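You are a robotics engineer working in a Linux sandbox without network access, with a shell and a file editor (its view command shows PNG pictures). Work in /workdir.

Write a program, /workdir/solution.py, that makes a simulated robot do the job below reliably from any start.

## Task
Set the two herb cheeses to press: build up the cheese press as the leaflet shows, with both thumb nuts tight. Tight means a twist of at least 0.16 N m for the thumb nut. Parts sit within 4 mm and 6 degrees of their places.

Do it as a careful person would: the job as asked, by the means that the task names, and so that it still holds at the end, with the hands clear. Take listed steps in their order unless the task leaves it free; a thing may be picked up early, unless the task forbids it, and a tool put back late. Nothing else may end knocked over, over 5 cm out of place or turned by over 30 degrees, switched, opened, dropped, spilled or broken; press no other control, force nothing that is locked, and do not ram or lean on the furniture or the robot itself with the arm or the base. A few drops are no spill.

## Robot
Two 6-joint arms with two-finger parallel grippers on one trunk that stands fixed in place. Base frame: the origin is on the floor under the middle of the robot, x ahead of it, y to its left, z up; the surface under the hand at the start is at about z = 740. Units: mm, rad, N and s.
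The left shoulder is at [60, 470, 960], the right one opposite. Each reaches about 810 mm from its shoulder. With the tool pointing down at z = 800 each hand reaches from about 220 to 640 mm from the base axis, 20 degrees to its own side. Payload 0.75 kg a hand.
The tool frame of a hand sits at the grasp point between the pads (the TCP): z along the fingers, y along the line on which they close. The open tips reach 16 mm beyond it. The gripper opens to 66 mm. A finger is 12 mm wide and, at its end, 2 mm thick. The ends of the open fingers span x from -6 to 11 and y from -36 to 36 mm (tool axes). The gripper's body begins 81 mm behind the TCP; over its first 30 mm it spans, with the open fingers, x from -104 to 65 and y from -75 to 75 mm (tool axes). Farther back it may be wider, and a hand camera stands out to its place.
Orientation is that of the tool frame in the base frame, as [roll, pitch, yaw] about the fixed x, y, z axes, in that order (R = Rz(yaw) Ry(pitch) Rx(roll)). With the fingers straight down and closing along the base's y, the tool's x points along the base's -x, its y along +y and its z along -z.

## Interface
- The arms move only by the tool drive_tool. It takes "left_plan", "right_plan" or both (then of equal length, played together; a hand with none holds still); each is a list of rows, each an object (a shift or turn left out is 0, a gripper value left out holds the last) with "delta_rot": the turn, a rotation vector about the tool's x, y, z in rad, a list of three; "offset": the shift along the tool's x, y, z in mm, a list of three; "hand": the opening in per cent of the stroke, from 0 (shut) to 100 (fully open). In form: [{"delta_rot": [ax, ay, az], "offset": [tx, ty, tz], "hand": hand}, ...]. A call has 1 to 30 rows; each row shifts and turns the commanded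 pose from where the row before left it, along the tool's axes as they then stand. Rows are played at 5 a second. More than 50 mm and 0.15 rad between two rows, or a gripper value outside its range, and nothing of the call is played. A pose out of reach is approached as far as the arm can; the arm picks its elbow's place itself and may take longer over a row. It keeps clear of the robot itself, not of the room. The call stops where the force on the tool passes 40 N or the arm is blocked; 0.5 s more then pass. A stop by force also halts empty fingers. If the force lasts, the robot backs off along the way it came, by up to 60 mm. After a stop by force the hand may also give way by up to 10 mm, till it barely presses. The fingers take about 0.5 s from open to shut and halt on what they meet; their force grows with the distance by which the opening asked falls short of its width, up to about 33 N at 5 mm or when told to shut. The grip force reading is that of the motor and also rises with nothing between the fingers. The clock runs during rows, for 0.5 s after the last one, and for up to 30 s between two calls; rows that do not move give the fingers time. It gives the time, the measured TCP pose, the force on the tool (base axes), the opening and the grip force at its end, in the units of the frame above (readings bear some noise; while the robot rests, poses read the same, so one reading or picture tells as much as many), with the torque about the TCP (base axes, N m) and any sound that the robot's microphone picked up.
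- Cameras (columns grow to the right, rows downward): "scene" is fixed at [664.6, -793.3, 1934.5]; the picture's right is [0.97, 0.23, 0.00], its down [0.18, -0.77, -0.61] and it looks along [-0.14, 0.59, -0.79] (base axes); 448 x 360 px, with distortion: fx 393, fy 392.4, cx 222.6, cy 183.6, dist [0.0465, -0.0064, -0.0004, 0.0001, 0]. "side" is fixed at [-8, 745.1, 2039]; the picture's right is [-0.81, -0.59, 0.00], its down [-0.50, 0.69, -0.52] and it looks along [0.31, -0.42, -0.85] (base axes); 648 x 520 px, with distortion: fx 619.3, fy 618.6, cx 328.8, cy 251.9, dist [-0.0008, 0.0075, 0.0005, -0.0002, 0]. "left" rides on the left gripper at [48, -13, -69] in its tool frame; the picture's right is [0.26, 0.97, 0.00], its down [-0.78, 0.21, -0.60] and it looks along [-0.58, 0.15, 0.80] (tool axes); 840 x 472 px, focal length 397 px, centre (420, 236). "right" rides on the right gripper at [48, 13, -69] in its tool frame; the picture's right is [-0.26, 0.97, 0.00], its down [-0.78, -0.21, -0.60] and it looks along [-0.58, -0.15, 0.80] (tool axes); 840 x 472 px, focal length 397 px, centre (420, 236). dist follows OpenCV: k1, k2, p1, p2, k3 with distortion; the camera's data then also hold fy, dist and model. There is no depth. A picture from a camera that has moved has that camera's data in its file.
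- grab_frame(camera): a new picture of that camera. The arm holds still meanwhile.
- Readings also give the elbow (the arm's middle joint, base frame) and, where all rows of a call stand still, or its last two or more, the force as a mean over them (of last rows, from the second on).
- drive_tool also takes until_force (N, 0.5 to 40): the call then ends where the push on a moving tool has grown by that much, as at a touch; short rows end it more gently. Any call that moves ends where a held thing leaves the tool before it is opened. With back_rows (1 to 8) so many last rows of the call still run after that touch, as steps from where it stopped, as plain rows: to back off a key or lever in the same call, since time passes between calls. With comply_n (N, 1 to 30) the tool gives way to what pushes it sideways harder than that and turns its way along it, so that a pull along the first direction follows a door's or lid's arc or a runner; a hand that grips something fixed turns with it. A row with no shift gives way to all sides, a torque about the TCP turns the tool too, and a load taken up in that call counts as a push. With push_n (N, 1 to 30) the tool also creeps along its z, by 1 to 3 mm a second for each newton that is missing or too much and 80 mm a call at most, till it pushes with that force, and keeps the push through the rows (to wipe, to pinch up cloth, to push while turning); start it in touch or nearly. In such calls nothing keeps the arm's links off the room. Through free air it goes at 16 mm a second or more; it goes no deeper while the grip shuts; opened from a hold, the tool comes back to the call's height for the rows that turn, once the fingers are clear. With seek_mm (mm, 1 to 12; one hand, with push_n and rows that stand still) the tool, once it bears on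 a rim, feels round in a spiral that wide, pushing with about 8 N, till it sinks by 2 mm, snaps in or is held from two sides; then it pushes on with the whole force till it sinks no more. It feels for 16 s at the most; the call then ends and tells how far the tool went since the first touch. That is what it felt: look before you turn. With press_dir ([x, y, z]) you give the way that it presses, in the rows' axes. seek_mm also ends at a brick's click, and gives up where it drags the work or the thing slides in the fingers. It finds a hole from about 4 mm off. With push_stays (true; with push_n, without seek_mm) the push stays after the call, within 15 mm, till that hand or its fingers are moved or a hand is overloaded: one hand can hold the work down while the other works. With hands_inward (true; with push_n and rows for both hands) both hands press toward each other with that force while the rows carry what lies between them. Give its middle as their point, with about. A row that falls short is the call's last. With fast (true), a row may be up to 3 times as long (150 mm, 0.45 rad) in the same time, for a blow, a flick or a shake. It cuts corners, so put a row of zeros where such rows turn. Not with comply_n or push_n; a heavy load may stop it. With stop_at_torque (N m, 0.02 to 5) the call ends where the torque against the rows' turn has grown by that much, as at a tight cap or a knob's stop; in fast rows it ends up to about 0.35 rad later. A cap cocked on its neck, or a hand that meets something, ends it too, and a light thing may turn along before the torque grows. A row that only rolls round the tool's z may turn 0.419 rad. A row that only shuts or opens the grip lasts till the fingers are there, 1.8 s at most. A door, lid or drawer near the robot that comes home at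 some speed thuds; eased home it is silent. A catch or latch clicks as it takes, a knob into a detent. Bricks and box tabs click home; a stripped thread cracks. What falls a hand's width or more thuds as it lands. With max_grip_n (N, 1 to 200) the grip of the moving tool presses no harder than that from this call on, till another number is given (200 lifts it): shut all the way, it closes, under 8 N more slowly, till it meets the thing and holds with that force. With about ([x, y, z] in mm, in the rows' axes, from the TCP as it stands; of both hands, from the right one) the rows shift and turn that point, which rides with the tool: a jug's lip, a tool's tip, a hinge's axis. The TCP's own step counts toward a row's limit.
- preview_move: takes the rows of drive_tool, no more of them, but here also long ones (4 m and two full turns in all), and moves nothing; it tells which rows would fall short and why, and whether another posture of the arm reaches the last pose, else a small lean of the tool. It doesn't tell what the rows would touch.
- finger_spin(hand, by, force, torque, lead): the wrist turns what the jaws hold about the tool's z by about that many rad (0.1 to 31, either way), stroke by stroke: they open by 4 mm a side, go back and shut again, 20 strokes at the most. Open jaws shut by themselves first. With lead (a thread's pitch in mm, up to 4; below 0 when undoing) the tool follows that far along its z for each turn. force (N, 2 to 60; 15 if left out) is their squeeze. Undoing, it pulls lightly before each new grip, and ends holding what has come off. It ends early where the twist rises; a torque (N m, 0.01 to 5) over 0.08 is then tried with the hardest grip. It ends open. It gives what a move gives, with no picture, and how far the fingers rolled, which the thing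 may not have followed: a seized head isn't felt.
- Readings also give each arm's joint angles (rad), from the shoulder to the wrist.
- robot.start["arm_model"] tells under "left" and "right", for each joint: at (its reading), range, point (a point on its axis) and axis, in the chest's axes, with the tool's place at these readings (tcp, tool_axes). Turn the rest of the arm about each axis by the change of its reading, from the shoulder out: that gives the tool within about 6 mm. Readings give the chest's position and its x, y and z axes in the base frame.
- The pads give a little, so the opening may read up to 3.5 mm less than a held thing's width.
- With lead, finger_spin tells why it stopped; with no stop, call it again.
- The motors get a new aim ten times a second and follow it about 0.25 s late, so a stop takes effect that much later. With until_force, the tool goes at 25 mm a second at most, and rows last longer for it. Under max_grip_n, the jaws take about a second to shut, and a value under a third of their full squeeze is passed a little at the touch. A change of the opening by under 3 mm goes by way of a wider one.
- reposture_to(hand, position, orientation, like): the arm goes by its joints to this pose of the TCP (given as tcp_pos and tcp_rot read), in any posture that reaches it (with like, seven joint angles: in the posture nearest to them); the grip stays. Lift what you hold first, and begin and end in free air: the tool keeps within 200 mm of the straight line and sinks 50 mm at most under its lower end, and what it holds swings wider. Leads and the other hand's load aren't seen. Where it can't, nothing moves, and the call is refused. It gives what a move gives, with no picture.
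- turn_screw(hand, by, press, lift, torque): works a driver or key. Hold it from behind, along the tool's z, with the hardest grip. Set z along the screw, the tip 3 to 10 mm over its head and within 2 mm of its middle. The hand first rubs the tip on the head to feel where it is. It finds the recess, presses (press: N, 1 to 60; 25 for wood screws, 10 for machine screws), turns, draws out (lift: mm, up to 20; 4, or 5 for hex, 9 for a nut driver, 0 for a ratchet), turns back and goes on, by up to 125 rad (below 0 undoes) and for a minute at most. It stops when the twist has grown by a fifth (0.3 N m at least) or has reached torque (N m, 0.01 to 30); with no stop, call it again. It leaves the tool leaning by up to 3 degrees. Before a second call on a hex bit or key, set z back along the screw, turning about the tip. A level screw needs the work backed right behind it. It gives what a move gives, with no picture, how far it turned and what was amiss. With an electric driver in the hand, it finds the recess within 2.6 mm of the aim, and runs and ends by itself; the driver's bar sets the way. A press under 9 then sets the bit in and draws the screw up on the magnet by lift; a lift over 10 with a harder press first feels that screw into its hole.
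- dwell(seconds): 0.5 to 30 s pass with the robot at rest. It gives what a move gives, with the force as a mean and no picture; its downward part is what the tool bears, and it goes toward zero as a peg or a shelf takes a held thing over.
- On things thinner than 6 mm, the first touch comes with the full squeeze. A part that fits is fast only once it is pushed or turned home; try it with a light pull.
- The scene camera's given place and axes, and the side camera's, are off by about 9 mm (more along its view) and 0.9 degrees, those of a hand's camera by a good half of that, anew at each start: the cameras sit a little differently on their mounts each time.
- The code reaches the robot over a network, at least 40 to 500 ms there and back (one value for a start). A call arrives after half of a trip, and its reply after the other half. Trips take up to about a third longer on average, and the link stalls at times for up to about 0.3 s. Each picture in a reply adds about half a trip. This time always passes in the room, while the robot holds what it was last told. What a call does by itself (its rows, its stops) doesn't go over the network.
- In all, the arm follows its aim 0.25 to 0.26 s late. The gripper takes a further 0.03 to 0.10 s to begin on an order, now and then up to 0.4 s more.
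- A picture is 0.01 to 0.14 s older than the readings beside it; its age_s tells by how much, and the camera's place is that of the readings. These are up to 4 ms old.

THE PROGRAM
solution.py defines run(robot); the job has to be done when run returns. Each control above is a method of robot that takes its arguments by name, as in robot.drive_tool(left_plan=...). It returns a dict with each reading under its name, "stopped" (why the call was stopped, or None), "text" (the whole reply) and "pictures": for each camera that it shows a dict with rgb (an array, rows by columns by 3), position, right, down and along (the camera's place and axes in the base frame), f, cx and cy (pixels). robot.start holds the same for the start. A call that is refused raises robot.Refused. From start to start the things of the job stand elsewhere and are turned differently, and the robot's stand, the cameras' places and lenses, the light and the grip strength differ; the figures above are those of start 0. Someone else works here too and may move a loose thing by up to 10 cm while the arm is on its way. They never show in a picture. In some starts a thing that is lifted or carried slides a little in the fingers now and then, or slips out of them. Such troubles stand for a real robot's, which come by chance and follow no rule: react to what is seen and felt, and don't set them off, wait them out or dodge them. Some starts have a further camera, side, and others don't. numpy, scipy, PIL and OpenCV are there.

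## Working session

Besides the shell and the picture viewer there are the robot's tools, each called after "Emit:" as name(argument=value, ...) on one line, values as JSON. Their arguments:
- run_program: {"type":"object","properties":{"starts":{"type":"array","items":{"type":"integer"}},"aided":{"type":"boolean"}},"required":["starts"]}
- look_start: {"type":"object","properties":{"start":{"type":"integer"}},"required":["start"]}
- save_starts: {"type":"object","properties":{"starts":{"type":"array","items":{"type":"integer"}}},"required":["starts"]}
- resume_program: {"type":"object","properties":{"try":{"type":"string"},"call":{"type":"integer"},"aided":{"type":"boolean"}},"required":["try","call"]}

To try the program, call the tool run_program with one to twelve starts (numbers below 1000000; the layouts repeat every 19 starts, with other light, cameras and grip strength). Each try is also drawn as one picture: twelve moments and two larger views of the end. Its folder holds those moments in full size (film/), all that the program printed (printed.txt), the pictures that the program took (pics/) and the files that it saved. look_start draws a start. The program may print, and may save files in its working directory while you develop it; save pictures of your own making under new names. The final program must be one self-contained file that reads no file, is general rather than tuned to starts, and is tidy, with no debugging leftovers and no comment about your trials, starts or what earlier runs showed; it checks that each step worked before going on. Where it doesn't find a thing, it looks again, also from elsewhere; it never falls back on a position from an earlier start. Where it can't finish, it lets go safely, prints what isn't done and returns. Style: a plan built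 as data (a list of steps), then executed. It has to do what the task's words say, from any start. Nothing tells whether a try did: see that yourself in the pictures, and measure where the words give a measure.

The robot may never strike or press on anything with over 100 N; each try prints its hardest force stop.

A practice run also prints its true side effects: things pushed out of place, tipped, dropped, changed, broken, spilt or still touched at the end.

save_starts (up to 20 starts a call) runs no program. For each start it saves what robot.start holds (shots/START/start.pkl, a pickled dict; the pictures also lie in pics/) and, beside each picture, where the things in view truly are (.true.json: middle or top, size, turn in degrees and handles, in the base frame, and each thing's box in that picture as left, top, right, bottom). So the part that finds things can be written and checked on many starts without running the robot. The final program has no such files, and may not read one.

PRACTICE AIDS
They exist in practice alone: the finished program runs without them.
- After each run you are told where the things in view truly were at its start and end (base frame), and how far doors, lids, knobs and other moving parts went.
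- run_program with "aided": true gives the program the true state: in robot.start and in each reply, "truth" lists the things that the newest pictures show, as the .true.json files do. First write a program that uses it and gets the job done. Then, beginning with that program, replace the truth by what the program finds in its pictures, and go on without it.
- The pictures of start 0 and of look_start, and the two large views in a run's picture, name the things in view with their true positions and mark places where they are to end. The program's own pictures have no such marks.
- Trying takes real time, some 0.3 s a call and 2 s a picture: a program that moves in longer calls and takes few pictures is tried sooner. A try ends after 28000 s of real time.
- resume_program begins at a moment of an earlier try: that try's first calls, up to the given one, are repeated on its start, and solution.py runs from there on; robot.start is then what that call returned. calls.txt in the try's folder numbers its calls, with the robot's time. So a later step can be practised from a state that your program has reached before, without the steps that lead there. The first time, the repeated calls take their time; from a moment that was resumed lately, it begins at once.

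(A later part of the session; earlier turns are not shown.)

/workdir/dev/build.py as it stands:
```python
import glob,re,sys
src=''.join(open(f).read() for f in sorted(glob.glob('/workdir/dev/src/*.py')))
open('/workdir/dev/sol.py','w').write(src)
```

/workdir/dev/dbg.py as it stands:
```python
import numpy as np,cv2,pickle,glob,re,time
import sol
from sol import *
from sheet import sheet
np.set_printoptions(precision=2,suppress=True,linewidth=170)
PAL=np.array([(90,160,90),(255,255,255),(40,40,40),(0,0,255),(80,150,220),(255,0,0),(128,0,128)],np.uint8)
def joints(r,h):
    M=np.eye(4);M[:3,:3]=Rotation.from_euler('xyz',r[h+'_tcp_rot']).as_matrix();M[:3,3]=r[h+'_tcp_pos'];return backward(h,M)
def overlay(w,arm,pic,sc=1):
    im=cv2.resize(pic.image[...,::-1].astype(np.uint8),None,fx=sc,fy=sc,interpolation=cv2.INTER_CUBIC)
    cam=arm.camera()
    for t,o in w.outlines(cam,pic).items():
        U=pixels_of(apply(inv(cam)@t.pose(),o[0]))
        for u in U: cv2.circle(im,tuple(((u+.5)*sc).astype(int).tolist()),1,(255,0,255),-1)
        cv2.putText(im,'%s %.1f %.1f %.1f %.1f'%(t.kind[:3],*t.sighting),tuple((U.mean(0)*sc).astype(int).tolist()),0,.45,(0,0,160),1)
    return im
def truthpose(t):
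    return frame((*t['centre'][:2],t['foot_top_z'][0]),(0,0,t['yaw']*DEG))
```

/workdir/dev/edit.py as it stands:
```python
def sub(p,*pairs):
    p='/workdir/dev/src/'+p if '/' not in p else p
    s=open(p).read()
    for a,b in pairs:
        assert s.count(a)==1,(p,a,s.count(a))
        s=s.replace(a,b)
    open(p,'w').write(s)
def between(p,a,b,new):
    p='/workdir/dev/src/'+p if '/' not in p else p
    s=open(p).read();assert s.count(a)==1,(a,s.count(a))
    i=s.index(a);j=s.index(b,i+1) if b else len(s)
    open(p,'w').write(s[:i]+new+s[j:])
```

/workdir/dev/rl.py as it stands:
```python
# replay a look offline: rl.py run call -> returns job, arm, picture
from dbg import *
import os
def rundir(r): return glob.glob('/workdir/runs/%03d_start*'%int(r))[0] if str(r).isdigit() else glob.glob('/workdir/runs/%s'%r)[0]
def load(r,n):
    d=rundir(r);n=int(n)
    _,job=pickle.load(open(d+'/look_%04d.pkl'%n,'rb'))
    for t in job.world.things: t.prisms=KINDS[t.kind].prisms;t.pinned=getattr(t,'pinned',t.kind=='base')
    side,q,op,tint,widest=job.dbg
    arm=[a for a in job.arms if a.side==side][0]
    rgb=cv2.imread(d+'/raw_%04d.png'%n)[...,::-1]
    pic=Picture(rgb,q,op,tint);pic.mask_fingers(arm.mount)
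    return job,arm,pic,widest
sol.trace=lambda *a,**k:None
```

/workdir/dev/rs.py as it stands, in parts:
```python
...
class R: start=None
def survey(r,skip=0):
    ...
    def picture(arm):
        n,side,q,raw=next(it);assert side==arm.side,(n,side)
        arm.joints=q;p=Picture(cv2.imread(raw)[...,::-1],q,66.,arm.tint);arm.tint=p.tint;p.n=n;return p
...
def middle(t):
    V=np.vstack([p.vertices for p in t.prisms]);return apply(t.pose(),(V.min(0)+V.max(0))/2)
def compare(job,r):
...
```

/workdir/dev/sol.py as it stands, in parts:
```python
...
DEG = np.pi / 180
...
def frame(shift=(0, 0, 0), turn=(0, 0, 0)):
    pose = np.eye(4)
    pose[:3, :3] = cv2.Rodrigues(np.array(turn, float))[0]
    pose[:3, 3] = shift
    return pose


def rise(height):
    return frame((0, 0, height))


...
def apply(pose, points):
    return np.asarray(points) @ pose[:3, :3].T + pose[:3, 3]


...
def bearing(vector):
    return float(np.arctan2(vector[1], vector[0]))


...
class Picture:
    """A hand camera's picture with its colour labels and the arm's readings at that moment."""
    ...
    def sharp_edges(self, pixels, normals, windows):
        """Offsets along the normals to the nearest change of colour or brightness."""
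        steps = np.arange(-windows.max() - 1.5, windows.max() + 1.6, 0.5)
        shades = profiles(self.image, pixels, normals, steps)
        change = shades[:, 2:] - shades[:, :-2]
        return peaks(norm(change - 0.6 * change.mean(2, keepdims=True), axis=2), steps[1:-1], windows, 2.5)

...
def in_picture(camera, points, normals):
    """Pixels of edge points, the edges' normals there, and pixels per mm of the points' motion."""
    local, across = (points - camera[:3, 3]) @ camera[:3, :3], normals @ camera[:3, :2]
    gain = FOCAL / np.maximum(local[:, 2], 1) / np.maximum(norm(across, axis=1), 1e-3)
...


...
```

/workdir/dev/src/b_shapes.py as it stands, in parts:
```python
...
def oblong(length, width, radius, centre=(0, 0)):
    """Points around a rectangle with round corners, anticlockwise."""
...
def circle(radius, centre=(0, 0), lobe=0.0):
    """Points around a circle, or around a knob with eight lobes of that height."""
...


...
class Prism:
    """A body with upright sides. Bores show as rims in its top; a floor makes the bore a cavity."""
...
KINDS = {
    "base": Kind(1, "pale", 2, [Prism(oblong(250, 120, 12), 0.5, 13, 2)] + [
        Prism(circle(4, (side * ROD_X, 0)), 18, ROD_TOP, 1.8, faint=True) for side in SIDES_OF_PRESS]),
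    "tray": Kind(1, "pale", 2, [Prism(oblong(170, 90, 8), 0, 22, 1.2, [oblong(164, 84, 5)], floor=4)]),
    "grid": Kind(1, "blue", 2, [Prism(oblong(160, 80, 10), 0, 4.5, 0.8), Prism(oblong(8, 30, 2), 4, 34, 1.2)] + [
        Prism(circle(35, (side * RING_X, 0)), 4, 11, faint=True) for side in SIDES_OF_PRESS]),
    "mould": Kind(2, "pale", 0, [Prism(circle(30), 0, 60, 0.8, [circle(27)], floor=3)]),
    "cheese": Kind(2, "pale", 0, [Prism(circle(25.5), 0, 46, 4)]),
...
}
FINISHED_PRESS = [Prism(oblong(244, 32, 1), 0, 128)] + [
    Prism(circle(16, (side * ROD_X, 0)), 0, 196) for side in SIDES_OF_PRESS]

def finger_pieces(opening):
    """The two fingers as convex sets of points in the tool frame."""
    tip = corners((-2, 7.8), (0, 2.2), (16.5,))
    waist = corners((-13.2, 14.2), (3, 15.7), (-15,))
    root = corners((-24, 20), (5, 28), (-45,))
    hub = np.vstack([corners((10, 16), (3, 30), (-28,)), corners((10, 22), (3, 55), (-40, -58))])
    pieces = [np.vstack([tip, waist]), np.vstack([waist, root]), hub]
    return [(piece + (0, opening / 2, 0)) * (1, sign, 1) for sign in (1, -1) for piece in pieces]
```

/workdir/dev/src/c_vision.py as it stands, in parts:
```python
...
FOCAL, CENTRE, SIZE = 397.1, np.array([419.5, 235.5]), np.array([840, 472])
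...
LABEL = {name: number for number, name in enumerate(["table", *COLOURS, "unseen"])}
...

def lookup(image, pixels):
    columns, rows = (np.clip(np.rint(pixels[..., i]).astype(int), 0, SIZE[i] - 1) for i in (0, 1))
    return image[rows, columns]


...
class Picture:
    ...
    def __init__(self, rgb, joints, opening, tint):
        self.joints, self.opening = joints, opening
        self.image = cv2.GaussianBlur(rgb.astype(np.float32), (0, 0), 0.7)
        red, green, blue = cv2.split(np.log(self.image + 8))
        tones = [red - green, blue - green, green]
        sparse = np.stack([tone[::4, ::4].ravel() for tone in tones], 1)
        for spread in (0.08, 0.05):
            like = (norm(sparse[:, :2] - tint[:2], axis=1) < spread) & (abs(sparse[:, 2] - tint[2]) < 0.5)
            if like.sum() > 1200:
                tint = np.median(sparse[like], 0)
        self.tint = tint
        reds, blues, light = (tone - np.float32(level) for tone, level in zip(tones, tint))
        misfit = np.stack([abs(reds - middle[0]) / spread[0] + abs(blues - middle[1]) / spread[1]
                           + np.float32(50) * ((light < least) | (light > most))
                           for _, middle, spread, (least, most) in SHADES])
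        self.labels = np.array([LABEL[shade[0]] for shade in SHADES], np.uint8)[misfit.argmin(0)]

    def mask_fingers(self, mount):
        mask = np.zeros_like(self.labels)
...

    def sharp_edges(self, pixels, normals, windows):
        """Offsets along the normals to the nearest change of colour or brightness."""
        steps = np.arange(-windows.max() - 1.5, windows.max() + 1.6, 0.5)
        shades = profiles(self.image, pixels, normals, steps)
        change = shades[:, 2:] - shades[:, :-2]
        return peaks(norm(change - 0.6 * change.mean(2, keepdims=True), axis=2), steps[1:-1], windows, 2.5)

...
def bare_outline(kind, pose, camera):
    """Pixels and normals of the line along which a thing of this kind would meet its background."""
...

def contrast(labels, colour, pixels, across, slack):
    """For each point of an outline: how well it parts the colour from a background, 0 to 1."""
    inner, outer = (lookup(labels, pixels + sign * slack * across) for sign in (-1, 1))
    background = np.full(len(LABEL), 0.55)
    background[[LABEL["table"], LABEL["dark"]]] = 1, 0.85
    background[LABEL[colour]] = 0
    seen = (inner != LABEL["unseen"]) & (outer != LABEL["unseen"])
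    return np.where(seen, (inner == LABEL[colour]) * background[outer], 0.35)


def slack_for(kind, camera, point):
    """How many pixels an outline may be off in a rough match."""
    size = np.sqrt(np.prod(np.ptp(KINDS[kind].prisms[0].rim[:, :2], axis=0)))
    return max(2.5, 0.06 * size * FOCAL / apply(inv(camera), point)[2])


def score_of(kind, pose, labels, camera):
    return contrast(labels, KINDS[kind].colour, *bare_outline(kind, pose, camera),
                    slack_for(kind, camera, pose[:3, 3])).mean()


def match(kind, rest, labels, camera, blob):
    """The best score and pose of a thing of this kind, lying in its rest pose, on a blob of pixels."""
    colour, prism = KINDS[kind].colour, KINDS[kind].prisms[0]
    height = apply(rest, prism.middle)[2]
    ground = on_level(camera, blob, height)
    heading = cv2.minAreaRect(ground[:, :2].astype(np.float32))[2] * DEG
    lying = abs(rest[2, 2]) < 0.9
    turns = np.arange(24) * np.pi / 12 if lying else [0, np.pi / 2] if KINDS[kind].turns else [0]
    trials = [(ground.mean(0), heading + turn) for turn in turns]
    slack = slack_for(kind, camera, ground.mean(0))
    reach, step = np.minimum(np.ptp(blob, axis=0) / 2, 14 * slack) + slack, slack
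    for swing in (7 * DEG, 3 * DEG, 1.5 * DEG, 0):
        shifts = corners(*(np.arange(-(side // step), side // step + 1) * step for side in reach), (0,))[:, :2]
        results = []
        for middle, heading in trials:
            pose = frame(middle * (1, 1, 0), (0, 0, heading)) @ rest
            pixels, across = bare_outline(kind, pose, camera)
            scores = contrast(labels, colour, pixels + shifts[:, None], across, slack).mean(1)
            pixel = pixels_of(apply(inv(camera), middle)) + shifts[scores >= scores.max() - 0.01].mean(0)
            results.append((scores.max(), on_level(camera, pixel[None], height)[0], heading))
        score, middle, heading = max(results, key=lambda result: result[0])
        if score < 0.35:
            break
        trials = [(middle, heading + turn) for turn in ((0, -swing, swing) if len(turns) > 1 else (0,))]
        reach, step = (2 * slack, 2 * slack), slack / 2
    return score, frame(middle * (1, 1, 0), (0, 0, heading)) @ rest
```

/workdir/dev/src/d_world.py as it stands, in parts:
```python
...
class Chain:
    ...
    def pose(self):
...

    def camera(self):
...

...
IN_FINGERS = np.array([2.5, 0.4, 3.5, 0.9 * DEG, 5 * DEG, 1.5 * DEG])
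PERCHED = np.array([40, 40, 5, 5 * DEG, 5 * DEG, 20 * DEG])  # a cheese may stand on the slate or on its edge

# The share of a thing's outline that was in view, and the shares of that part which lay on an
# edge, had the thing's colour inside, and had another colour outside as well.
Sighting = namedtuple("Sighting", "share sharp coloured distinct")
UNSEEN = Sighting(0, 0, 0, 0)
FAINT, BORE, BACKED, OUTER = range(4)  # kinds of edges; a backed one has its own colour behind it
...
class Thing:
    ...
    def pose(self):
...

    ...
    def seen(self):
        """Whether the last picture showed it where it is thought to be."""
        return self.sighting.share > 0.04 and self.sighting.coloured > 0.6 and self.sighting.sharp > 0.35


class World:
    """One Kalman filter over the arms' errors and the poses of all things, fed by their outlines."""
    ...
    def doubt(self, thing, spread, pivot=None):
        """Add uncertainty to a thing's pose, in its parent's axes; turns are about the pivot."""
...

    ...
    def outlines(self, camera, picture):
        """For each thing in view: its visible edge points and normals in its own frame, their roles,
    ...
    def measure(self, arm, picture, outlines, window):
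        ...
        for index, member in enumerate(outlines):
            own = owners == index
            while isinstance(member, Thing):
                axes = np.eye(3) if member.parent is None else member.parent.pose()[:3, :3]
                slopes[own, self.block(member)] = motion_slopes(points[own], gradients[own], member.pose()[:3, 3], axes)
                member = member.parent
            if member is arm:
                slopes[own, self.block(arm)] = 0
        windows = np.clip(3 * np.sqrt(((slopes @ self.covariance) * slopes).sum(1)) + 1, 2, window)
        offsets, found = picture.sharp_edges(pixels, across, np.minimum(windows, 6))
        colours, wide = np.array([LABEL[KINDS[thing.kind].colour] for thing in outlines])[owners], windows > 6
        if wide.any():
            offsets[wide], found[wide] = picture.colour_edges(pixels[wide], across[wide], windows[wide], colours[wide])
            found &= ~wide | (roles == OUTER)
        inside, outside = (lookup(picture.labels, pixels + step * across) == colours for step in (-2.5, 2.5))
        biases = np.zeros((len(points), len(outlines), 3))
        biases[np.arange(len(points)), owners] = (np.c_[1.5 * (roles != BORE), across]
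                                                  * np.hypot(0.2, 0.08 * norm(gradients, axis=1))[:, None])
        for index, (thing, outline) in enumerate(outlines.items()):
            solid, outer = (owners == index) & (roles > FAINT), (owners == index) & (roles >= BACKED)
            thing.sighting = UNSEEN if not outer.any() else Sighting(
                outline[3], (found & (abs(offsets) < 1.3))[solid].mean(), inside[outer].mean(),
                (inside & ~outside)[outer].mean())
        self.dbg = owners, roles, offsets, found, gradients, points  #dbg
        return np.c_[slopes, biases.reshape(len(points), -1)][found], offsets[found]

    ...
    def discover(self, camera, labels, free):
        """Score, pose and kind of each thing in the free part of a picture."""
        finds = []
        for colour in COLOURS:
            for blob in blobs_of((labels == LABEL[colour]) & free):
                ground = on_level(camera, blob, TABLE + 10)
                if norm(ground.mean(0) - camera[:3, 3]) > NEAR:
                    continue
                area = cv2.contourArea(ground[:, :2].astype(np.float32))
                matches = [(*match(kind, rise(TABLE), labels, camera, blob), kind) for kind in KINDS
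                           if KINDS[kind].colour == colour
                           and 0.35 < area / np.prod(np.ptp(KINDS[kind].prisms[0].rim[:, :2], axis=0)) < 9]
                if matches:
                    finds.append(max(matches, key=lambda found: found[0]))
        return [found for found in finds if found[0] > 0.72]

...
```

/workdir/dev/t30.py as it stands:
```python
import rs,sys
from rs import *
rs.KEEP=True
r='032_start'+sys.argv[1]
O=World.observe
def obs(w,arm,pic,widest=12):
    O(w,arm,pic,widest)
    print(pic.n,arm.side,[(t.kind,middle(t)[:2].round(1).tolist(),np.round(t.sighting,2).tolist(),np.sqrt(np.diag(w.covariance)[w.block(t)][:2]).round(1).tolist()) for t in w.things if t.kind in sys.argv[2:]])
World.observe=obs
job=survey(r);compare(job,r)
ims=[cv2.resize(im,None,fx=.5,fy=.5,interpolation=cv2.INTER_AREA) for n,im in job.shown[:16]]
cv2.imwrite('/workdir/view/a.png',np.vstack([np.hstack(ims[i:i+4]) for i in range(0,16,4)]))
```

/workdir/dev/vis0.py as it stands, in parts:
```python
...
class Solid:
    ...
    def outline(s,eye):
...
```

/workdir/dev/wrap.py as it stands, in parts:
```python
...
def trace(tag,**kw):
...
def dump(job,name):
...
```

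View /workdir/view/a.png

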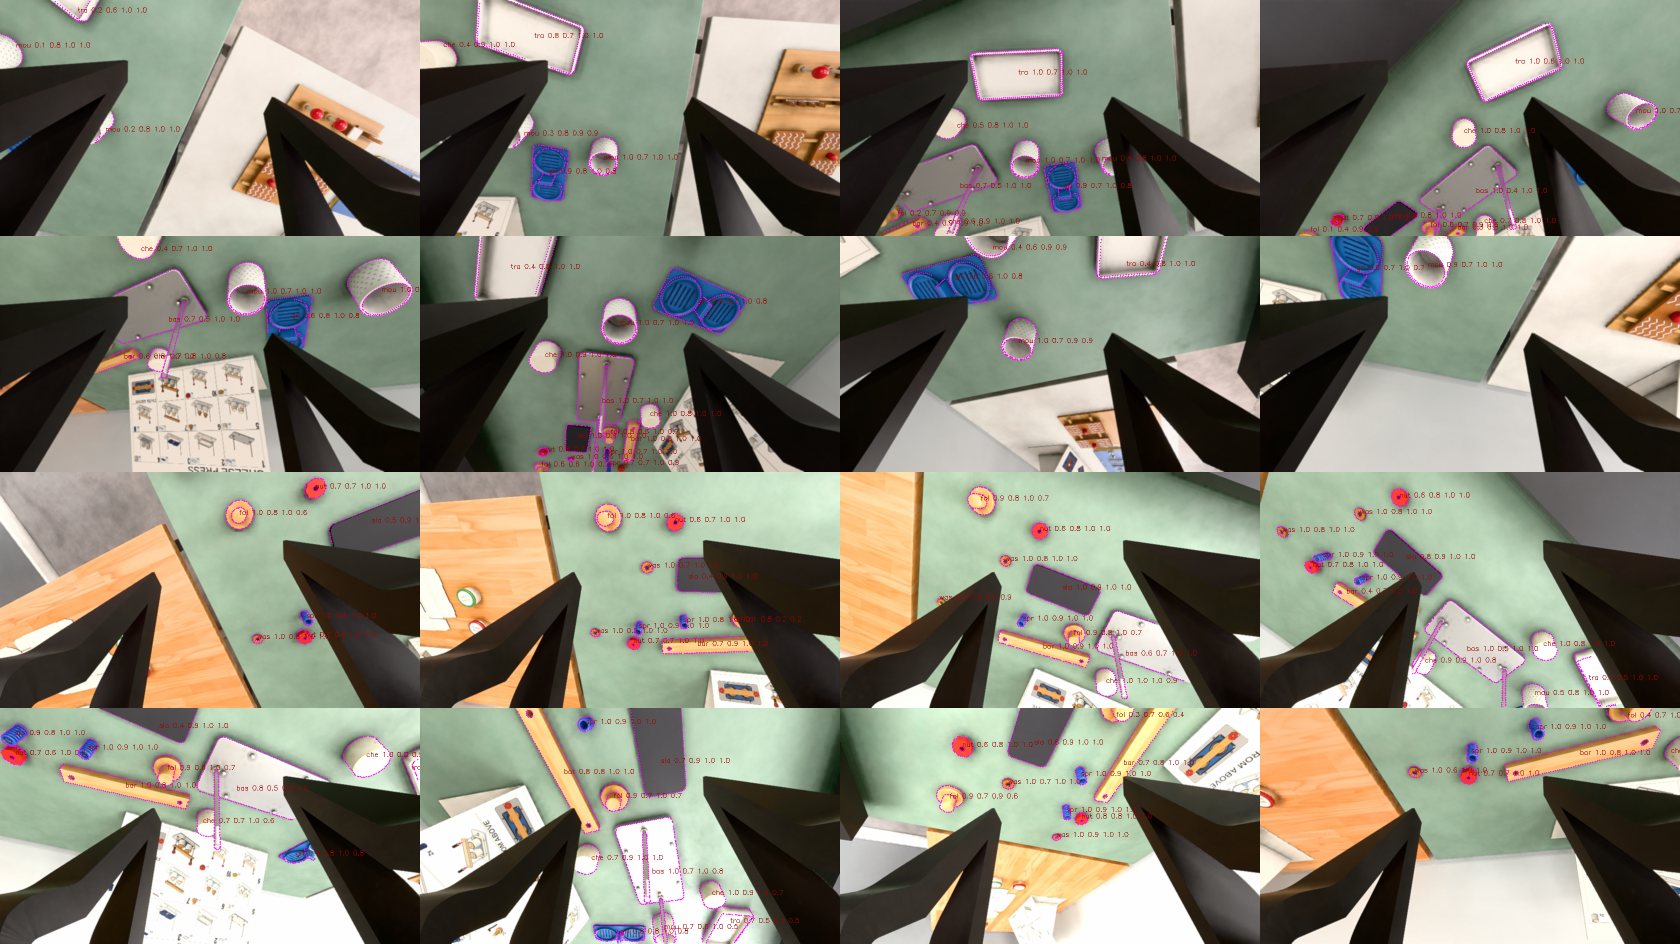

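```bash
cd /workdir/dev; python - <<'E'
from edit import *
sub('b_shapes.py',('Prism(oblong(250, 120, 12), 0.5, 13, 2)','Prism(oblong(250, 120, 12), 9, 13, 2)'))
E
python build.py; export OMP_NUM_THREADS=1; python t30.py 12 base | grep -v "0, 0, 0, 0" | cut -c1-200; (timeout 550 python rs.py 10 9 19 2 20 > /tmp/a.out 2>&1 &  timeout 550 python rs.py 3 4 6 7 15 16 > /tmp/b.out 2>&1; wait); cat /tmp/a.out /tmp/b.out | sed 's/np.float64//g'
```

```text
41 right []
39 right []
36 right [('base', [497.3, -38.0], [0.99, 0.86, 1.0, 0.82], [5.1, 4.5])]
34 right [('base', [496.9, -38.6], [0.79, 0.89, 0.97, 0.97], [4.6, 4.4])]
32 right [('base', [496.3, -38.3], [0.97, 0.92, 1.0, 0.99], [4.5, 4.4])]
30 right [('base', [496.4, -38.3], [0.57, 0.92, 1.0, 1.0], [4.5, 4.4])]
18 left [('base', [501.9, -39.7], [0.97, 0.82, 1.0, 0.99], [2.9, 3.1])]
16 left [('base', [502.9, -40.1], [0.71, 0.85, 0.97, 0.97], [2.8, 3.1])]
14 left [('base', [503.0, -40.0], [0.98, 0.86, 1.0, 0.99], [2.8, 3.1])]
12 left [('base', [503.0, -40.0], [0.71, 0.85, 1.0, 0.99], [2.8, 3.1])]
12 left [('base', [503.0, -40.0], [0.71, 0.81, 1.0, 0.99], [8.2, 9.2])]
14 left [('base', [503.1, -40.0], [0.98, 0.9, 1.0, 0.99], [8.2, 9.2])]
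16 left [('base', [503.2, -40.0], [0.7, 0.88, 0.97, 0.97], [8.2, 9.2])]
18 left [('base', [503.2, -40.2], [0.97, 0.82, 1.0, 0.99], [8.2, 9.2])]
30 right [('base', [503.4, -40.2], [0.57, 0.93, 1.0, 1.0], [8.2, 9.2])]
32 right [('base', [503.5, -40.2], [0.97, 0.97, 1.0, 0.99], [8.2, 9.2])]
34 right [('base', [503.6, -40.2], [0.78, 0.91, 0.99, 0.99], [8.2, 9.2])]
36 right [('base', [503.5, -40.2], [0.99, 0.84, 1.0, 0.83], [8.2, 9.1])]
44 right [('base', [503.5, -40.4], [0.93, 0.91, 1.0, 1.0], [8.2, 9.1])]
46 right [('base', [503.4, -40.4], [0.71, 0.88, 1.0, 1.0], [8.2, 9.1])]
48 right [('base', [503.4, -40.4], [0.88, 0.89, 1.0, 0.99], [8.2, 9.1])]
032_start12 n 16 rms 0.5 base [array([-0.1, -0.7])] worst [('nut', 0.7), ('washer', 0.7), ('base', 0.7)] extra [('slate', [454.0, -294.0, 744.0], np.float64(10.9))] [0.88 0.89 1.   0.99]
032_start10 n 15 rms 0.7 base [array([-0. , -0.9])] worst [('nut', 1.1), ('spring', 0.9), ('base', 0.9)] extra [('slate', [499.0, -338.0, 744.0], (8.1))] [0.74 0.82 0.99 0.99]
SETBACK the press's base was not found
032_start9 n 15 rms 0.7 base [] worst [('mould', 1.4), ('mould', 1.2), ('tray', 0.7)] extra [('slate', [450.0, -291.0, 744.0], (10.7))] 
032_start19 n 16 rms 0.9 base [array([ 0.6, -0.9])] worst [('spring', 1.6), ('mould', 1.3), ('bar', 1.2)] extra [('washer', [290.0, -54.0, 743.0], (5.0))] [0.74 0.89 0.99 0.98]
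032_start2 n 16 rms 0.9 base [array([ 0.5, -0.2])] worst [('tray', 2.6), ('washer', 1.4), ('cheese', 0.9)] extra [('slate', [458.0, -291.0, 744.0], (13.4))] [0.7  0.91 1.   0.99]
032_start20 n 16 rms 0.7 base [array([ 0.1, -0.6])] worst [('tray', 1.1), ('mould', 1.1), ('washer', 1.0)] extra [('slate', [452.0, -292.0, 744.0], (12.1))] [0.82 0.91 1.   0.99]
032_start3 n 16 rms 0.8 base [array([ 0.1, -0.5])] worst [('tray', 1.4), ('follower', 1.3), ('mould', 1.2)] extra [('slate', [452.0, -372.0, 744.0], (8.8))] [0.67 0.92 1.   1.  ]
032_start4 n 16 rms 0.5 base [array([ 0.4, -0.5])] worst [('washer', 0.9), ('cheese', 0.7), ('mould', 0.7)] extra [('slate', [452.0, -290.0, 744.0], (10.7))] [0.73 0.89 1.   1.  ]
032_start6 n 16 rms 0.7 base [array([ 0.1, -0.2])] worst [('washer', 1.3), ('mould', 1.1), ('bar', 1.0)] extra [('slate', [458.0, -291.0, 744.0], (8.7))] [0.73 0.93 1.   1.  ]
032_start7 n 16 rms 0.5 base [array([ 0.3, -0.6])] worst [('follower', 0.9), ('tray', 0.8), ('mould', 0.7)] extra [('slate', [440.0, -291.0, 744.0], (9.3))] [0.88 0.9  1.   0.99]
032_start15 n 16 rms 0.6 base [array([-0.1, -0.8])] worst [('nut', 1.0), ('base', 0.8), ('cheese', 0.8)] extra [('slate', [453.0, -241.0, 744.0], (11.4))] [0.68 0.95 1.   0.99]
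032_start16 n 16 rms 0.6 base [array([-0.2, -0.5])] worst [('tray', 1.1), ('spring', 0.9), ('mould', 0.9)] extra [('slate', [450.0, -290.0, 744.0], (10.3))] [0.82 0.94 1.   0.99]
```

```bash
cd /workdir/dev; cat > res.py <<'E'
# residuals of each kind of edge in recorded close looks
from rl import *
import sys,collections
out=collections.defaultdict(list)
for s in sys.argv[2:]:
    r='032_start'+s;d=rundir(r)
    ns=[int(l.split()[0]) for l in open(d+'/trace.txt') if l.split()[1] in('hover','seat','nut')]
    for n in ns[:70]:
        if not os.path.exists(d+'/look_%04d.pkl'%n): continue
        job,arm,pic,w=load(r,n);W=job.world;arm.joints=pic.joints
        for t in W.things:
            if t.parent is None: W.doubt(t,(2,2,0,0,0,1*DEG))
        W.age(arm);W.fit(arm,pic,26);cam=arm.camera()
        for t,(P,N,roles,share) in W.outlines(cam,pic).items():
            if norm((t.pose()-cam)[:3,3])>300 or share<.3 or t.sighting.coloured<.4: continue
            T=t.pose();px,ac,g=in_picture(cam,apply(T,P),N@T[:3,:3].T);gain=norm(g,axis=1)
            off,found=pic.sharp_edges(px,ac,np.clip(1.5*gain,2,8))
            nz=N[:,2]
            for p,role,o,f,k in zip(P,roles,off,found,gain):
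                lv=sorted({z for q in t.prisms for z in (q.low,q.high)});z=min(lv,key=lambda z:abs(z-p[2]))
                bev=max(q.bevel for q in t.prisms)
                key=(t.kind,'in' if t.parent else 'loose',['faint','bore','back','outer'][int(role)],z if abs(z-p[2])<bev*1.2+.3 else 'side')
                out[key].append((o/k if f else np.nan,o if f else np.nan))
pickle.dump(dict(out),open(sys.argv[1],'wb'))
E
cat > res2.py <<'E'
import pickle,collections,numpy as np
o=collections.defaultdict(list)
for f in('/tmp/a.pkl','/tmp/b.pkl'):
    for k,v in pickle.load(open(f,'rb')).items(): o[k]+=v
for k in sorted(o,key=str):
    v=np.array(o[k]);m=v[~np.isnan(v[:,0])]
    if len(v)>250: print('%-36s n=%6d found %.2f  mm q25 %.2f med %.2f q75 %.2f  in1.3px %.2f'%(' '.join(map(str,k)),len(v),len(m)/len(v),*np.percentile(m[:,0],[25,50,75]),(abs(m[:,1])<1.3).sum()/len(v)))
E
export OMP_NUM_THREADS=1; (timeout 550 python res.py /tmp/a.pkl 10 19 3 20 > /tmp/a.out 2>&1 &  timeout 550 python res.py /tmp/b.pkl 4 16 6 7 > /tmp/b.out 2>&1; wait); cat /tmp/a.out /tmp/b.out; python res2.py
```

```text
bar in back 0                        n=   365 found 0.88  mm q25 -0.16 med -0.01 q75 0.17  in1.3px 0.85
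bar in outer 0                       n=   651 found 0.84  mm q25 -0.11 med 0.02 q75 0.14  in1.3px 0.83
bar in outer 16                      n=  1222 found 0.89  mm q25 -0.08 med 0.04 q75 0.15  in1.3px 0.86
bar loose bore 16                    n=   495 found 0.93  mm q25 -0.12 med -0.03 q75 0.05  in1.3px 0.93
bar loose outer 0                    n=   578 found 0.94  mm q25 -0.01 med 0.05 q75 0.11  in1.3px 0.94
bar loose outer 16                   n=  1737 found 0.95  mm q25 0.04 med 0.10 q75 0.17  in1.3px 0.95
base loose faint side                n=  3907 found 0.90  mm q25 -0.18 med -0.02 q75 0.09  in1.3px 0.85
base loose outer 13                  n=  3254 found 0.91  mm q25 -0.19 med -0.04 q75 0.09  in1.3px 0.89
base loose outer 9                   n=  1785 found 0.78  mm q25 -0.60 med -0.30 q75 -0.17  in1.3px 0.59
cheese in back 46                    n=   686 found 0.66  mm q25 -0.71 med -0.20 q75 0.19  in1.3px 0.43
cheese loose back 46                 n=  1412 found 0.97  mm q25 -0.01 med 0.08 q75 0.16  in1.3px 0.96
cheese loose outer side              n=   945 found 0.98  mm q25 -0.00 med 0.06 q75 0.13  in1.3px 0.98
cheese loose outer 0                 n=   501 found 0.97  mm q25 -0.07 med 0.02 q75 0.09  in1.3px 0.95
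cheese loose outer 46                n=  1199 found 0.97  mm q25 0.05 med 0.14 q75 0.23  in1.3px 0.95
follower in back 12                  n=   269 found 0.72  mm q25 -0.29 med -0.03 q75 0.15  in1.3px 0.67
follower in back 40                  n=   376 found 0.78  mm q25 -0.51 med -0.05 q75 0.05  in1.3px 0.60
follower in outer 12                 n=   714 found 0.84  mm q25 -0.04 med 0.10 q75 0.58  in1.3px 0.68
follower loose back side             n=   655 found 0.89  mm q25 -0.04 med 0.02 q75 0.09  in1.3px 0.82
follower loose back 12               n=   957 found 0.82  mm q25 -0.04 med 0.07 q75 0.20  in1.3px 0.66
follower loose back 40               n=   431 found 0.86  mm q25 -0.14 med 0.02 q75 0.07  in1.3px 0.61
follower loose outer side            n=   360 found 0.92  mm q25 -0.09 med 0.01 q75 0.10  in1.3px 0.91
follower loose outer 0               n=   707 found 0.86  mm q25 -0.35 med -0.17 q75 -0.05  in1.3px 0.77
follower loose outer 12              n=  1185 found 0.94  mm q25 -0.03 med 0.04 q75 0.11  in1.3px 0.94
follower loose outer 40              n=   891 found 0.96  mm q25 -0.06 med 0.02 q75 0.08  in1.3px 0.94
grid in back side                    n=   346 found 0.77  mm q25 0.05 med 0.22 q75 0.65  in1.3px 0.54
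grid in back 34                      n=   484 found 0.68  mm q25 -0.43 med -0.14 q75 0.17  in1.3px 0.57
grid in back 4.5                     n=   469 found 0.70  mm q25 -0.22 med 0.06 q75 0.45  in1.3px 0.54
grid in faint 11                     n=  2051 found 0.71  mm q25 -0.08 med 0.11 q75 0.26  in1.3px 0.66
grid in faint 4.5                    n=  1112 found 0.70  mm q25 -0.34 med -0.00 q75 0.23  in1.3px 0.60
grid in outer 4                      n=  2689 found 0.74  mm q25 -0.15 med 0.03 q75 0.20  in1.3px 0.72
grid loose back side                 n=   396 found 0.89  mm q25 -0.02 med 0.10 q75 0.24  in1.3px 0.70
grid loose back 4.5                  n=   269 found 0.87  mm q25 -0.25 med -0.11 q75 0.02  in1.3px 0.74
grid loose faint 11                  n=  1635 found 0.81  mm q25 0.06 med 0.14 q75 0.29  in1.3px 0.70
grid loose faint 4.5                 n=   473 found 0.74  mm q25 -0.47 med -0.05 q75 0.06  in1.3px 0.49
grid loose outer 0                   n=   301 found 0.89  mm q25 0.02 med 0.17 q75 0.24  in1.3px 0.83
grid loose outer 4                   n=   953 found 0.93  mm q25 -0.06 med 0.04 q75 0.11  in1.3px 0.92
grid loose outer 4.5                 n=   335 found 0.91  mm q25 -0.17 med -0.05 q75 0.07  in1.3px 0.90
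mould in back side                   n=   654 found 0.81  mm q25 0.10 med 0.33 q75 0.52  in1.3px 0.66
mould in back 60                     n=  1944 found 0.80  mm q25 0.05 med 0.24 q75 0.43  in1.3px 0.68
mould in bore 60                     n=  3225 found 0.77  mm q25 -0.49 med -0.23 q75 0.04  in1.3px 0.61
mould in outer 60                    n=   372 found 0.70  mm q25 -0.69 med 0.10 q75 0.52  in1.3px 0.43
mould loose bore 60                  n=  3572 found 0.79  mm q25 -0.22 med -0.01 q75 0.47  in1.3px 0.43
mould loose outer side               n=  1194 found 0.97  mm q25 -0.09 med 0.03 q75 0.14  in1.3px 0.87
mould loose outer 60                 n=  2718 found 0.92  mm q25 -0.02 med 0.25 q75 0.41  in1.3px 0.52
nut in bore 18                       n=  1104 found 0.96  mm q25 -0.14 med -0.04 q75 0.05  in1.3px 0.96
nut in outer side                    n=   502 found 0.84  mm q25 0.04 med 0.24 q75 0.42  in1.3px 0.60
nut in outer 18                      n=  1847 found 0.95  mm q25 -0.03 med 0.02 q75 0.07  in1.3px 0.93
nut in outer 6                       n=  1116 found 0.87  mm q25 -0.06 med 0.02 q75 0.13  in1.3px 0.77
nut loose bore 18                    n=   525 found 0.95  mm q25 -0.14 med -0.04 q75 0.05  in1.3px 0.95
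nut loose outer 18                   n=   864 found 0.95  mm q25 0.04 med 0.08 q75 0.12  in1.3px 0.95
nut loose outer 6                    n=   569 found 0.86  mm q25 0.00 med 0.07 q75 0.13  in1.3px 0.79
slate loose outer 0                  n=   627 found 0.93  mm q25 -0.12 med 0.01 q75 0.07  in1.3px 0.87
slate loose outer 8                  n=   894 found 0.96  mm q25 -0.18 med 0.01 q75 0.11  in1.3px 0.85
spring in outer 0                    n=   357 found 0.80  mm q25 -0.06 med 0.06 q75 0.19  in1.3px 0.66
spring loose outer side              n=   965 found 0.92  mm q25 -0.06 med 0.06 q75 0.15  in1.3px 0.90
spring loose outer 0                 n=   592 found 0.93  mm q25 0.00 med 0.08 q75 0.16  in1.3px 0.92
spring loose outer 36                n=   942 found 0.96  mm q25 0.03 med 0.09 q75 0.14  in1.3px 0.95
tray in back side                    n=   446 found 0.84  mm q25 -0.26 med -0.04 q75 0.20  in1.3px 0.65
tray in back 0                       n=  1232 found 0.69  mm q25 -0.81 med -0.24 q75 0.08  in1.3px 0.46
tray in back 22                      n=  4211 found 0.63  mm q25 -0.14 med 0.06 q75 0.25  in1.3px 0.56
tray in bore 22                      n=  5696 found 0.70  mm q25 -0.16 med 0.05 q75 0.29  in1.3px 0.59
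tray in outer 22                     n=   437 found 0.88  mm q25 -0.48 med -0.17 q75 -0.02  in1.3px 0.77
tray loose bore 22                   n=  2086 found 0.71  mm q25 0.01 med 0.09 q75 1.26  in1.3px 0.46
tray loose outer side                n=   291 found 0.91  mm q25 -0.14 med 0.02 q75 0.16  in1.3px 0.87
tray loose outer 0                   n=   832 found 0.94  mm q25 -0.28 med -0.19 q75 -0.10  in1.3px 0.92
tray loose outer 22                  n=  1338 found 0.96  mm q25 -0.14 med -0.06 q75 0.02  in1.3px 0.95
washer loose bore 6                  n=  1118 found 0.85  mm q25 -0.51 med -0.01 q75 0.26  in1.3px 0.49
washer loose outer 0                 n=   954 found 0.88  mm q25 -0.08 med 0.04 q75 0.10  in1.3px 0.79
washer loose outer 6                 n=  1405 found 0.93  mm q25 0.02 med 0.08 q75 0.15  in1.3px 0.93
```

```bash
cd /workdir/dev; cat > lab.py <<'E'
from rl import *
import sys
ims=[]
for spec in sys.argv[1:]:
    r,n=spec.split(':');r=r if '_' in r else '032_start'+r
    if os.path.exists(rundir(r)+'/look_%04d.pkl'%int(n)): job,arm,pic,w=load(r,n)
    else: pic=Picture(cv2.imread(rundir(r)+'/raw_%04d.png'%int(n))[...,::-1],None,66,TABLE_TINT)
    print(spec,pic.tint)
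    ims.append(np.vstack([pic.image[...,::-1].astype(np.uint8),PAL[pic.labels]]))
sheet_=np.hstack(ims);sc=min(1,1700/sheet_.shape[1])
cv2.imwrite('/workdir/view/a.png',cv2.resize(sheet_,None,fx=sc,fy=sc,interpolation=cv2.INTER_AREA))
E
OMP_NUM_THREADS=1 python lab.py 7:338 2:450 9:32 9:34; python - <<'E'
import cv2
im=cv2.imread('/workdir/runs/032_start7/raw_0338.png')[...,::-1]
for y in range(105,135,3): print(y,im[y,410],end='; ')
E
```

```text
7:338 [-0.03 -0.19  5.39]
2:450 [-0.1  -0.13  5.11]
9:32 [-0.05 -0.19  5.39]
9:34 [-0.05 -0.2   5.34]
105 [190 177 155]; 108 [193 178 157]; 111 [196 181 159]; 114 [197 182 159]; 117 [209 192 169]; 120 [255 242 219]; 123 [254 250 230]; 126 [255 255 235]; 129 [186 192 160]; 132 [187 196 163]; 
```

View /workdir/view/a.png

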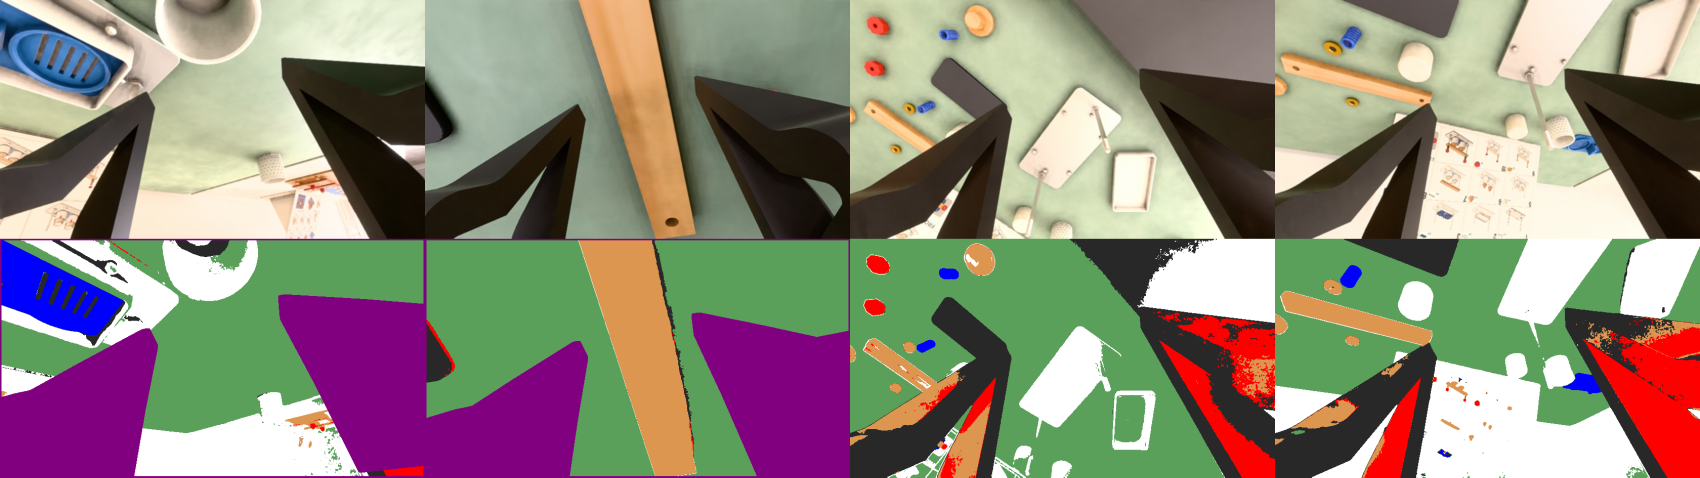

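```bash
cd /workdir/dev; python - <<'E'
from edit import *
sub('b_shapes.py',('Prism(oblong(250, 120, 12), 9, 13, 2)','Prism(oblong(250, 120, 12), 9.8, 13, 1.6)'),
 ('Prism(circle(30), 0, 60, 0.8, [circle(27)], floor=3)','Prism(circle(30), 0, 60, 0.2, [circle(27)], floor=3)'))
sub('c_vision.py',('''[misfit.argmin(0)]
''','''[misfit.argmin(0)]
        self.labels[(self.labels == LABEL["table"]) & (self.image[..., 0] > 250)] = LABEL["pale"]  # overexposed
'''))
E
python build.py; cat > t31.py <<'E'
import rs,sys
from rs import *
r='032_start'+sys.argv[1]
M=sol.match
def m(kind,rest,labels,camera,blob):
    s,p=M(kind,rest,labels,camera,blob)
    if kind in sys.argv[2:]: print('   ',kind,round(s,2),p[:2,3].round(),round(bearing(p[:2,0])/DEG),len(blob))
    return s,p
sol.match=m
O=World.observe
def obs(w,arm,pic,widest=12):
    O(w,arm,pic,widest)
    print(pic.n,arm.side,[(t.kind,middle(t)[:2].round().tolist(),np.round(t.sighting,2).tolist()) for t in w.things if t.kind in sys.argv[2:]])
World.observe=obs
job=survey(r);compare(job,r)
E
OMP_NUM_THREADS=1 python t31.py 9 base | head -50
```

```text
41 right []
39 right []
    base 0.79 [389. -55.] 5 463
    base 0.53 [ 826. -208.] 180 681
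36 right []
    base 0.43 [761. -91.] 95 649
    base 0.49 [308. 103.] 38 495
    base 0.65 [390. -58.] 4 621
34 right []
    base 0.42 [375. 145.] 47 367
    base 0.98 [393. -60.] 9 614
32 right [('base', [387.0, -61.0], [0.97, 0.92, 0.99, 0.98])]
    base 0.42 [ 777. -254.] 104 437
30 right [('base', [387.0, -61.0], [0.49, 0.91, 1.0, 0.99])]
    base 0.63 [ 765. -142.] 82 532
28 right [('base', [387.0, -61.0], [0.25, 0.91, 1.0, 0.98])]
    base 0.42 [ 303. -696.] 0 472
26 right [('base', [387.0, -61.0], [0, 0, 0, 0])]
    base 0.41 [577. 602.] 1 1339
23 left [('base', [385.0, -59.0], [0, 0, 0, 0])]
    base 0.5 [482. 629.] -179 774
21 left [('base', [385.0, -60.0], [0, 0, 0, 0])]
18 left [('base', [383.0, -61.0], [0.71, 0.84, 0.99, 0.99])]
    base 0.4 [749. -76.] 92 770
16 left [('base', [383.0, -61.0], [0.4, 0.84, 0.96, 0.95])]
14 left [('base', [383.0, -61.0], [0.89, 0.95, 1.0, 0.99])]
    base 0.33 [309. 594.] 5 1032
12 left [('base', [383.0, -61.0], [0.12, 0.9, 0.9, 0.9])]
    base 0.52 [561. 601.] -1 1807
10 left [('base', [383.0, -61.0], [0, 0, 0, 0])]
    base 0.43 [688. 614.] 0 1358
8 left [('base', [383.0, -61.0], [0, 0, 0, 0])]
    base 0.43 [687. 614.] 0 1359
8 left [('base', [383.0, -61.0], [0, 0, 0, 0])]
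    base 0.51 [659. 614.] 0 1805
10 left [('base', [383.0, -61.0], [0, 0, 0, 0])]
    base 0.33 [304. 596.] 5 1032
12 left [('base', [383.0, -61.0], [0.12, 0.95, 0.91, 0.91])]
14 left [('base', [383.0, -60.0], [0.89, 0.93, 1.0, 1.0])]
    base 0.48 [765.  44.] 89 772
16 left [('base', [383.0, -61.0], [0.4, 0.84, 0.96, 0.95])]
18 left [('base', [383.0, -61.0], [0.7, 0.88, 0.99, 0.99])]
    base 0.56 [482. 629.] 180 776
21 left [('base', [383.0, -61.0], [0, 0, 0, 0])]
    base 0.41 [587. 601.] -1 1361
23 left [('base', [383.0, -61.0], [0, 0, 0, 0])]
    base 0.39 [ 212. -704.] -176 470
26 right [('base', [383.0, -61.0], [0, 0, 0, 0])]
    base 0.63 [ 762. -140.] 83 532
28 right [('base', [383.0, -61.0], [0.25, 0.87, 1.0, 0.98])]
```

```bash
cd /workdir/dev; python - <<'E'
from edit import *
# ---- shapes
sub('b_shapes.py',('''FINISHED_PRESS =''','''SUNK_CHEESE = [Prism(circle(22.3), 44, 46, 0.3)]  # in its mould, only the flat of its top is lit
FINISHED_PRESS ='''),
('''

def finger_pieces(opening):''','''
# The angles in degrees by which a round part may come to rest tipped over.
FALLS = {"mould": (90, 180), "cheese": (90,), "follower": (115,), "spring": (90,), "nut": (90, 180)}


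def at_rest(kind, fall=0):
    """The pose of a part that lies on the table, tipped by an angle, with its middle over the origin."""
    prisms, tipped = KINDS[kind].prisms, frame(turn=(0, fall * DEG, 0))
    lowest = min(apply(tipped, prism.vertices)[:, 2].min() for prism in prisms) if fall else 0
    return frame((*-apply(tipped, prisms[0].middle)[:2], TABLE - lowest)) @ tipped


def finger_pieces(opening):'''))
# ---- vision
sub('c_vision.py',('''def lookup(image, pixels):
    columns, rows = (np.clip(np.rint(pixels[..., i]).astype(int), 0, SIZE[i] - 1) for i in (0, 1))
    return image[rows, columns]''','''def lookup(image, pixels, *layers):
    columns, rows = (np.clip(np.rint(pixels[..., i]).astype(int), 0, SIZE[i] - 1) for i in (0, 1))
    return image[(rows, columns, *layers)]'''),
('''    def sharp_edges(self,''','''    def edge_distances(self):
        """For each of eight directions, every pixel's distance from an edge with that normal."""
        slopes = cv2.spatialGradient(self.image.mean(2).astype(np.uint8))
        plain, normals = cv2.Canny(*slopes, 12, 24) == 0, np.arctan2(slopes[1], slopes[0])
        return np.dstack([cv2.distanceTransform((plain | (abs(np.sin(normals - angle)) > 0.35)).astype(np.uint8),
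                                                cv2.DIST_L2, 3) for angle in np.arange(8) * np.pi / 8])

    def sharp_edges(self,'''))
between('c_vision.py','def contrast(','def slack_for','''def contrast(labels, colour, pixels, across, slack, edges=None):
    """For each point of an outline: how well it parts the colour from a background, 0 to 1.
    Given the distances from edges, these count as well, even with the same colour behind them."""
    inner, outer = (lookup(labels, pixels + sign * slack * across) for sign in (-1, 1))
    background = np.full(len(LABEL), 0.55)
    background[[LABEL["table"], LABEL["dark"]]] = 1, 0.85
    background[LABEL[colour]] = 0
    parting = background[outer]
    if edges is not None:
        directions = np.rint(np.arctan2(across[:, 1], across[:, 0]) * 8 / np.pi).astype(int) % 8
        nearness = 1 / (1 + (lookup(edges, pixels, directions) / slack) ** 4)
        parting = np.maximum(parting, 0.9 * nearness)
    return np.where((inner != LABEL["unseen"]) & (outer != LABEL["unseen"]), (inner == LABEL[colour]) * parting, 0.35)


''')
sub('c_vision.py',('''def score_of(kind, pose, labels, camera):
    return contrast(labels, KINDS[kind].colour, *bare_outline(kind, pose, camera),
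                    slack_for(kind, camera, pose[:3, 3])).mean()''','''def score_of(kind, pose, labels, camera, edges=None):
    return contrast(labels, KINDS[kind].colour, *bare_outline(kind, pose, camera),
                    slack_for(kind, camera, pose[:3, 3]), edges).mean()'''),
('def match(kind, rest, labels, camera, blob):','def match(kind, rest, labels, camera, blob, edges=None):'),
('''    lying = abs(rest[2, 2]) < 0.9
    turns = np.arange(24) * np.pi / 12 if lying else [0, np.pi / 2] if KINDS[kind].turns else [0]
''','''    turns = [0, np.pi / 2] if KINDS[kind].turns else [0]
    if abs(rest[2, 2]) < 0.9 or KINDS[kind].turns and edges is not None:
        turns = np.arange(24 // (KINDS[kind].turns or 1)) * np.pi / 12
'''),
('''np.minimum(np.ptp(blob, axis=0) / 2, 14 * slack) + slack, slack''','''np.minimum(np.ptp(blob, axis=0) / 2, 14 * slack) + slack * (1 if edges is None else 4), slack'''),
('across, slack).mean(1)','across, slack, edges).mean(1)'))
# ---- world
sub('d_world.py',('''PERCHED = np.array([40, 40, 5, 5 * DEG, 5 * DEG, 20 * DEG])  # a cheese may stand on the slate or on its edge
''','''PERCHED = np.array([40, 40, 5, 5 * DEG, 5 * DEG, 20 * DEG])  # a cheese may stand on the slate or on its edge
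LEANING = np.array([12, 12, 15, 12 * DEG, 12 * DEG, 12 * DEG])
'''),
('''# The share of a thing's outline that was in view, and the shares of that part which lay on an
# edge, had the thing's colour inside, and had another colour outside as well.
Sighting = namedtuple("Sighting", "share sharp coloured distinct")
UNSEEN = Sighting(0, 0, 0, 0)''','''# The share of a thing's outline that was in view; the shares of that part which lay on an edge, had
# the thing's colour inside, and had another colour outside as well; and a tally of hits and misses.
Sighting = namedtuple("Sighting", "share sharp coloured distinct tally")
UNSEEN = Sighting(0, 0, 0, 0, 0)'''),
('''        return self.sighting.share > 0.04 and self.sighting.coloured > 0.6 and self.sighting.sharp > 0.35
''','''        return self.sighting.share > 0.04 and self.sighting.sharp > (0.35 if self.sighting.coloured > 0.6 else 0.6)
'''),
('''        windows = np.clip(3 * np.sqrt(((slopes @ self.covariance) * slopes).sum(1)) + 1, 2, window)
''','''        gains = norm(gradients, axis=1)
        leeway = np.hypot(1.2, 0.3 * gains).clip(max=3)
        windows = np.maximum(np.minimum(3 * np.sqrt(((slopes @ self.covariance) * slopes).sum(1)) + 1, window), leeway + 0.7)
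'''),
('''        inside, outside = (lookup(picture.labels, pixels + step * across) == colours for step in (-2.5, 2.5))
''','''        hits = found & (abs(offsets) < leeway)
        inside, outside = (lookup(picture.labels, pixels + sign * (leeway[:, None] + 1.3) * across) == colours
                           for sign in (-1, 1))
'''),
('''(np.c_[1.5 * (roles != BORE), across]
                                                  * np.hypot(0.2, 0.08 * norm(gradients, axis=1))[:, None])''','''np.c_[1.5 * (roles != BORE), across] * np.hypot(0.2, 0.08 * gains)[:, None]'''),
('''            thing.sighting = UNSEEN if not outer.any() else Sighting(
                outline[3], (found & (abs(offsets) < 1.3))[solid].mean(), inside[outer].mean(),
                (inside & ~outside)[outer].mean())''','''            thing.sighting = UNSEEN if not outer.any() else Sighting(
                outline[3], hits[solid].mean(), inside[outer].mean(), (inside & (~outside | (roles == BACKED)))[outer].mean(),
                (hits[solid] - 0.45).sum() + (inside[outer] - 0.8).sum())'''),
('match(kind, rise(TABLE), labels','match(kind, at_rest(kind), labels'))
E
grep -n "unexplained\|doubtful" src/*.py | cut -c1-120
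```

```text
src/d_world.py:326:    def unexplained(self, camera, picture, known):
src/d_world.py:363:    def doubtful(self, camera):
src/d_world.py:398:        if self.doubtful(camera):
src/d_world.py:399:            before, shifted = self.second_guess(arm, picture, before, self.doubtful(camera),
src/d_world.py:404:        doubtful = self.doubtful(camera)
src/d_world.py:405:        gone = [thing for thing in doubtful if thing.sighting.share > 0.55 and (
src/d_world.py:408:        labels, free = self.unexplained(camera, picture, set(self.in_view(camera)) - set(doubtful))
src/d_world.py:411:            if all(thing in doubtful and (thing.kind == kind or thing.evidence < 1 or thing in gone)
src/e_planning.py:51:        labels, free = world.unexplained(camera, picture, world.things)
src/g_job.py:144:            unexplained = self.world.unexplained(arm.camera(), picture, [])
src/g_job.py:145:            for _, found, kind in self.world.discover(arm.camera(), *unexplained):
```

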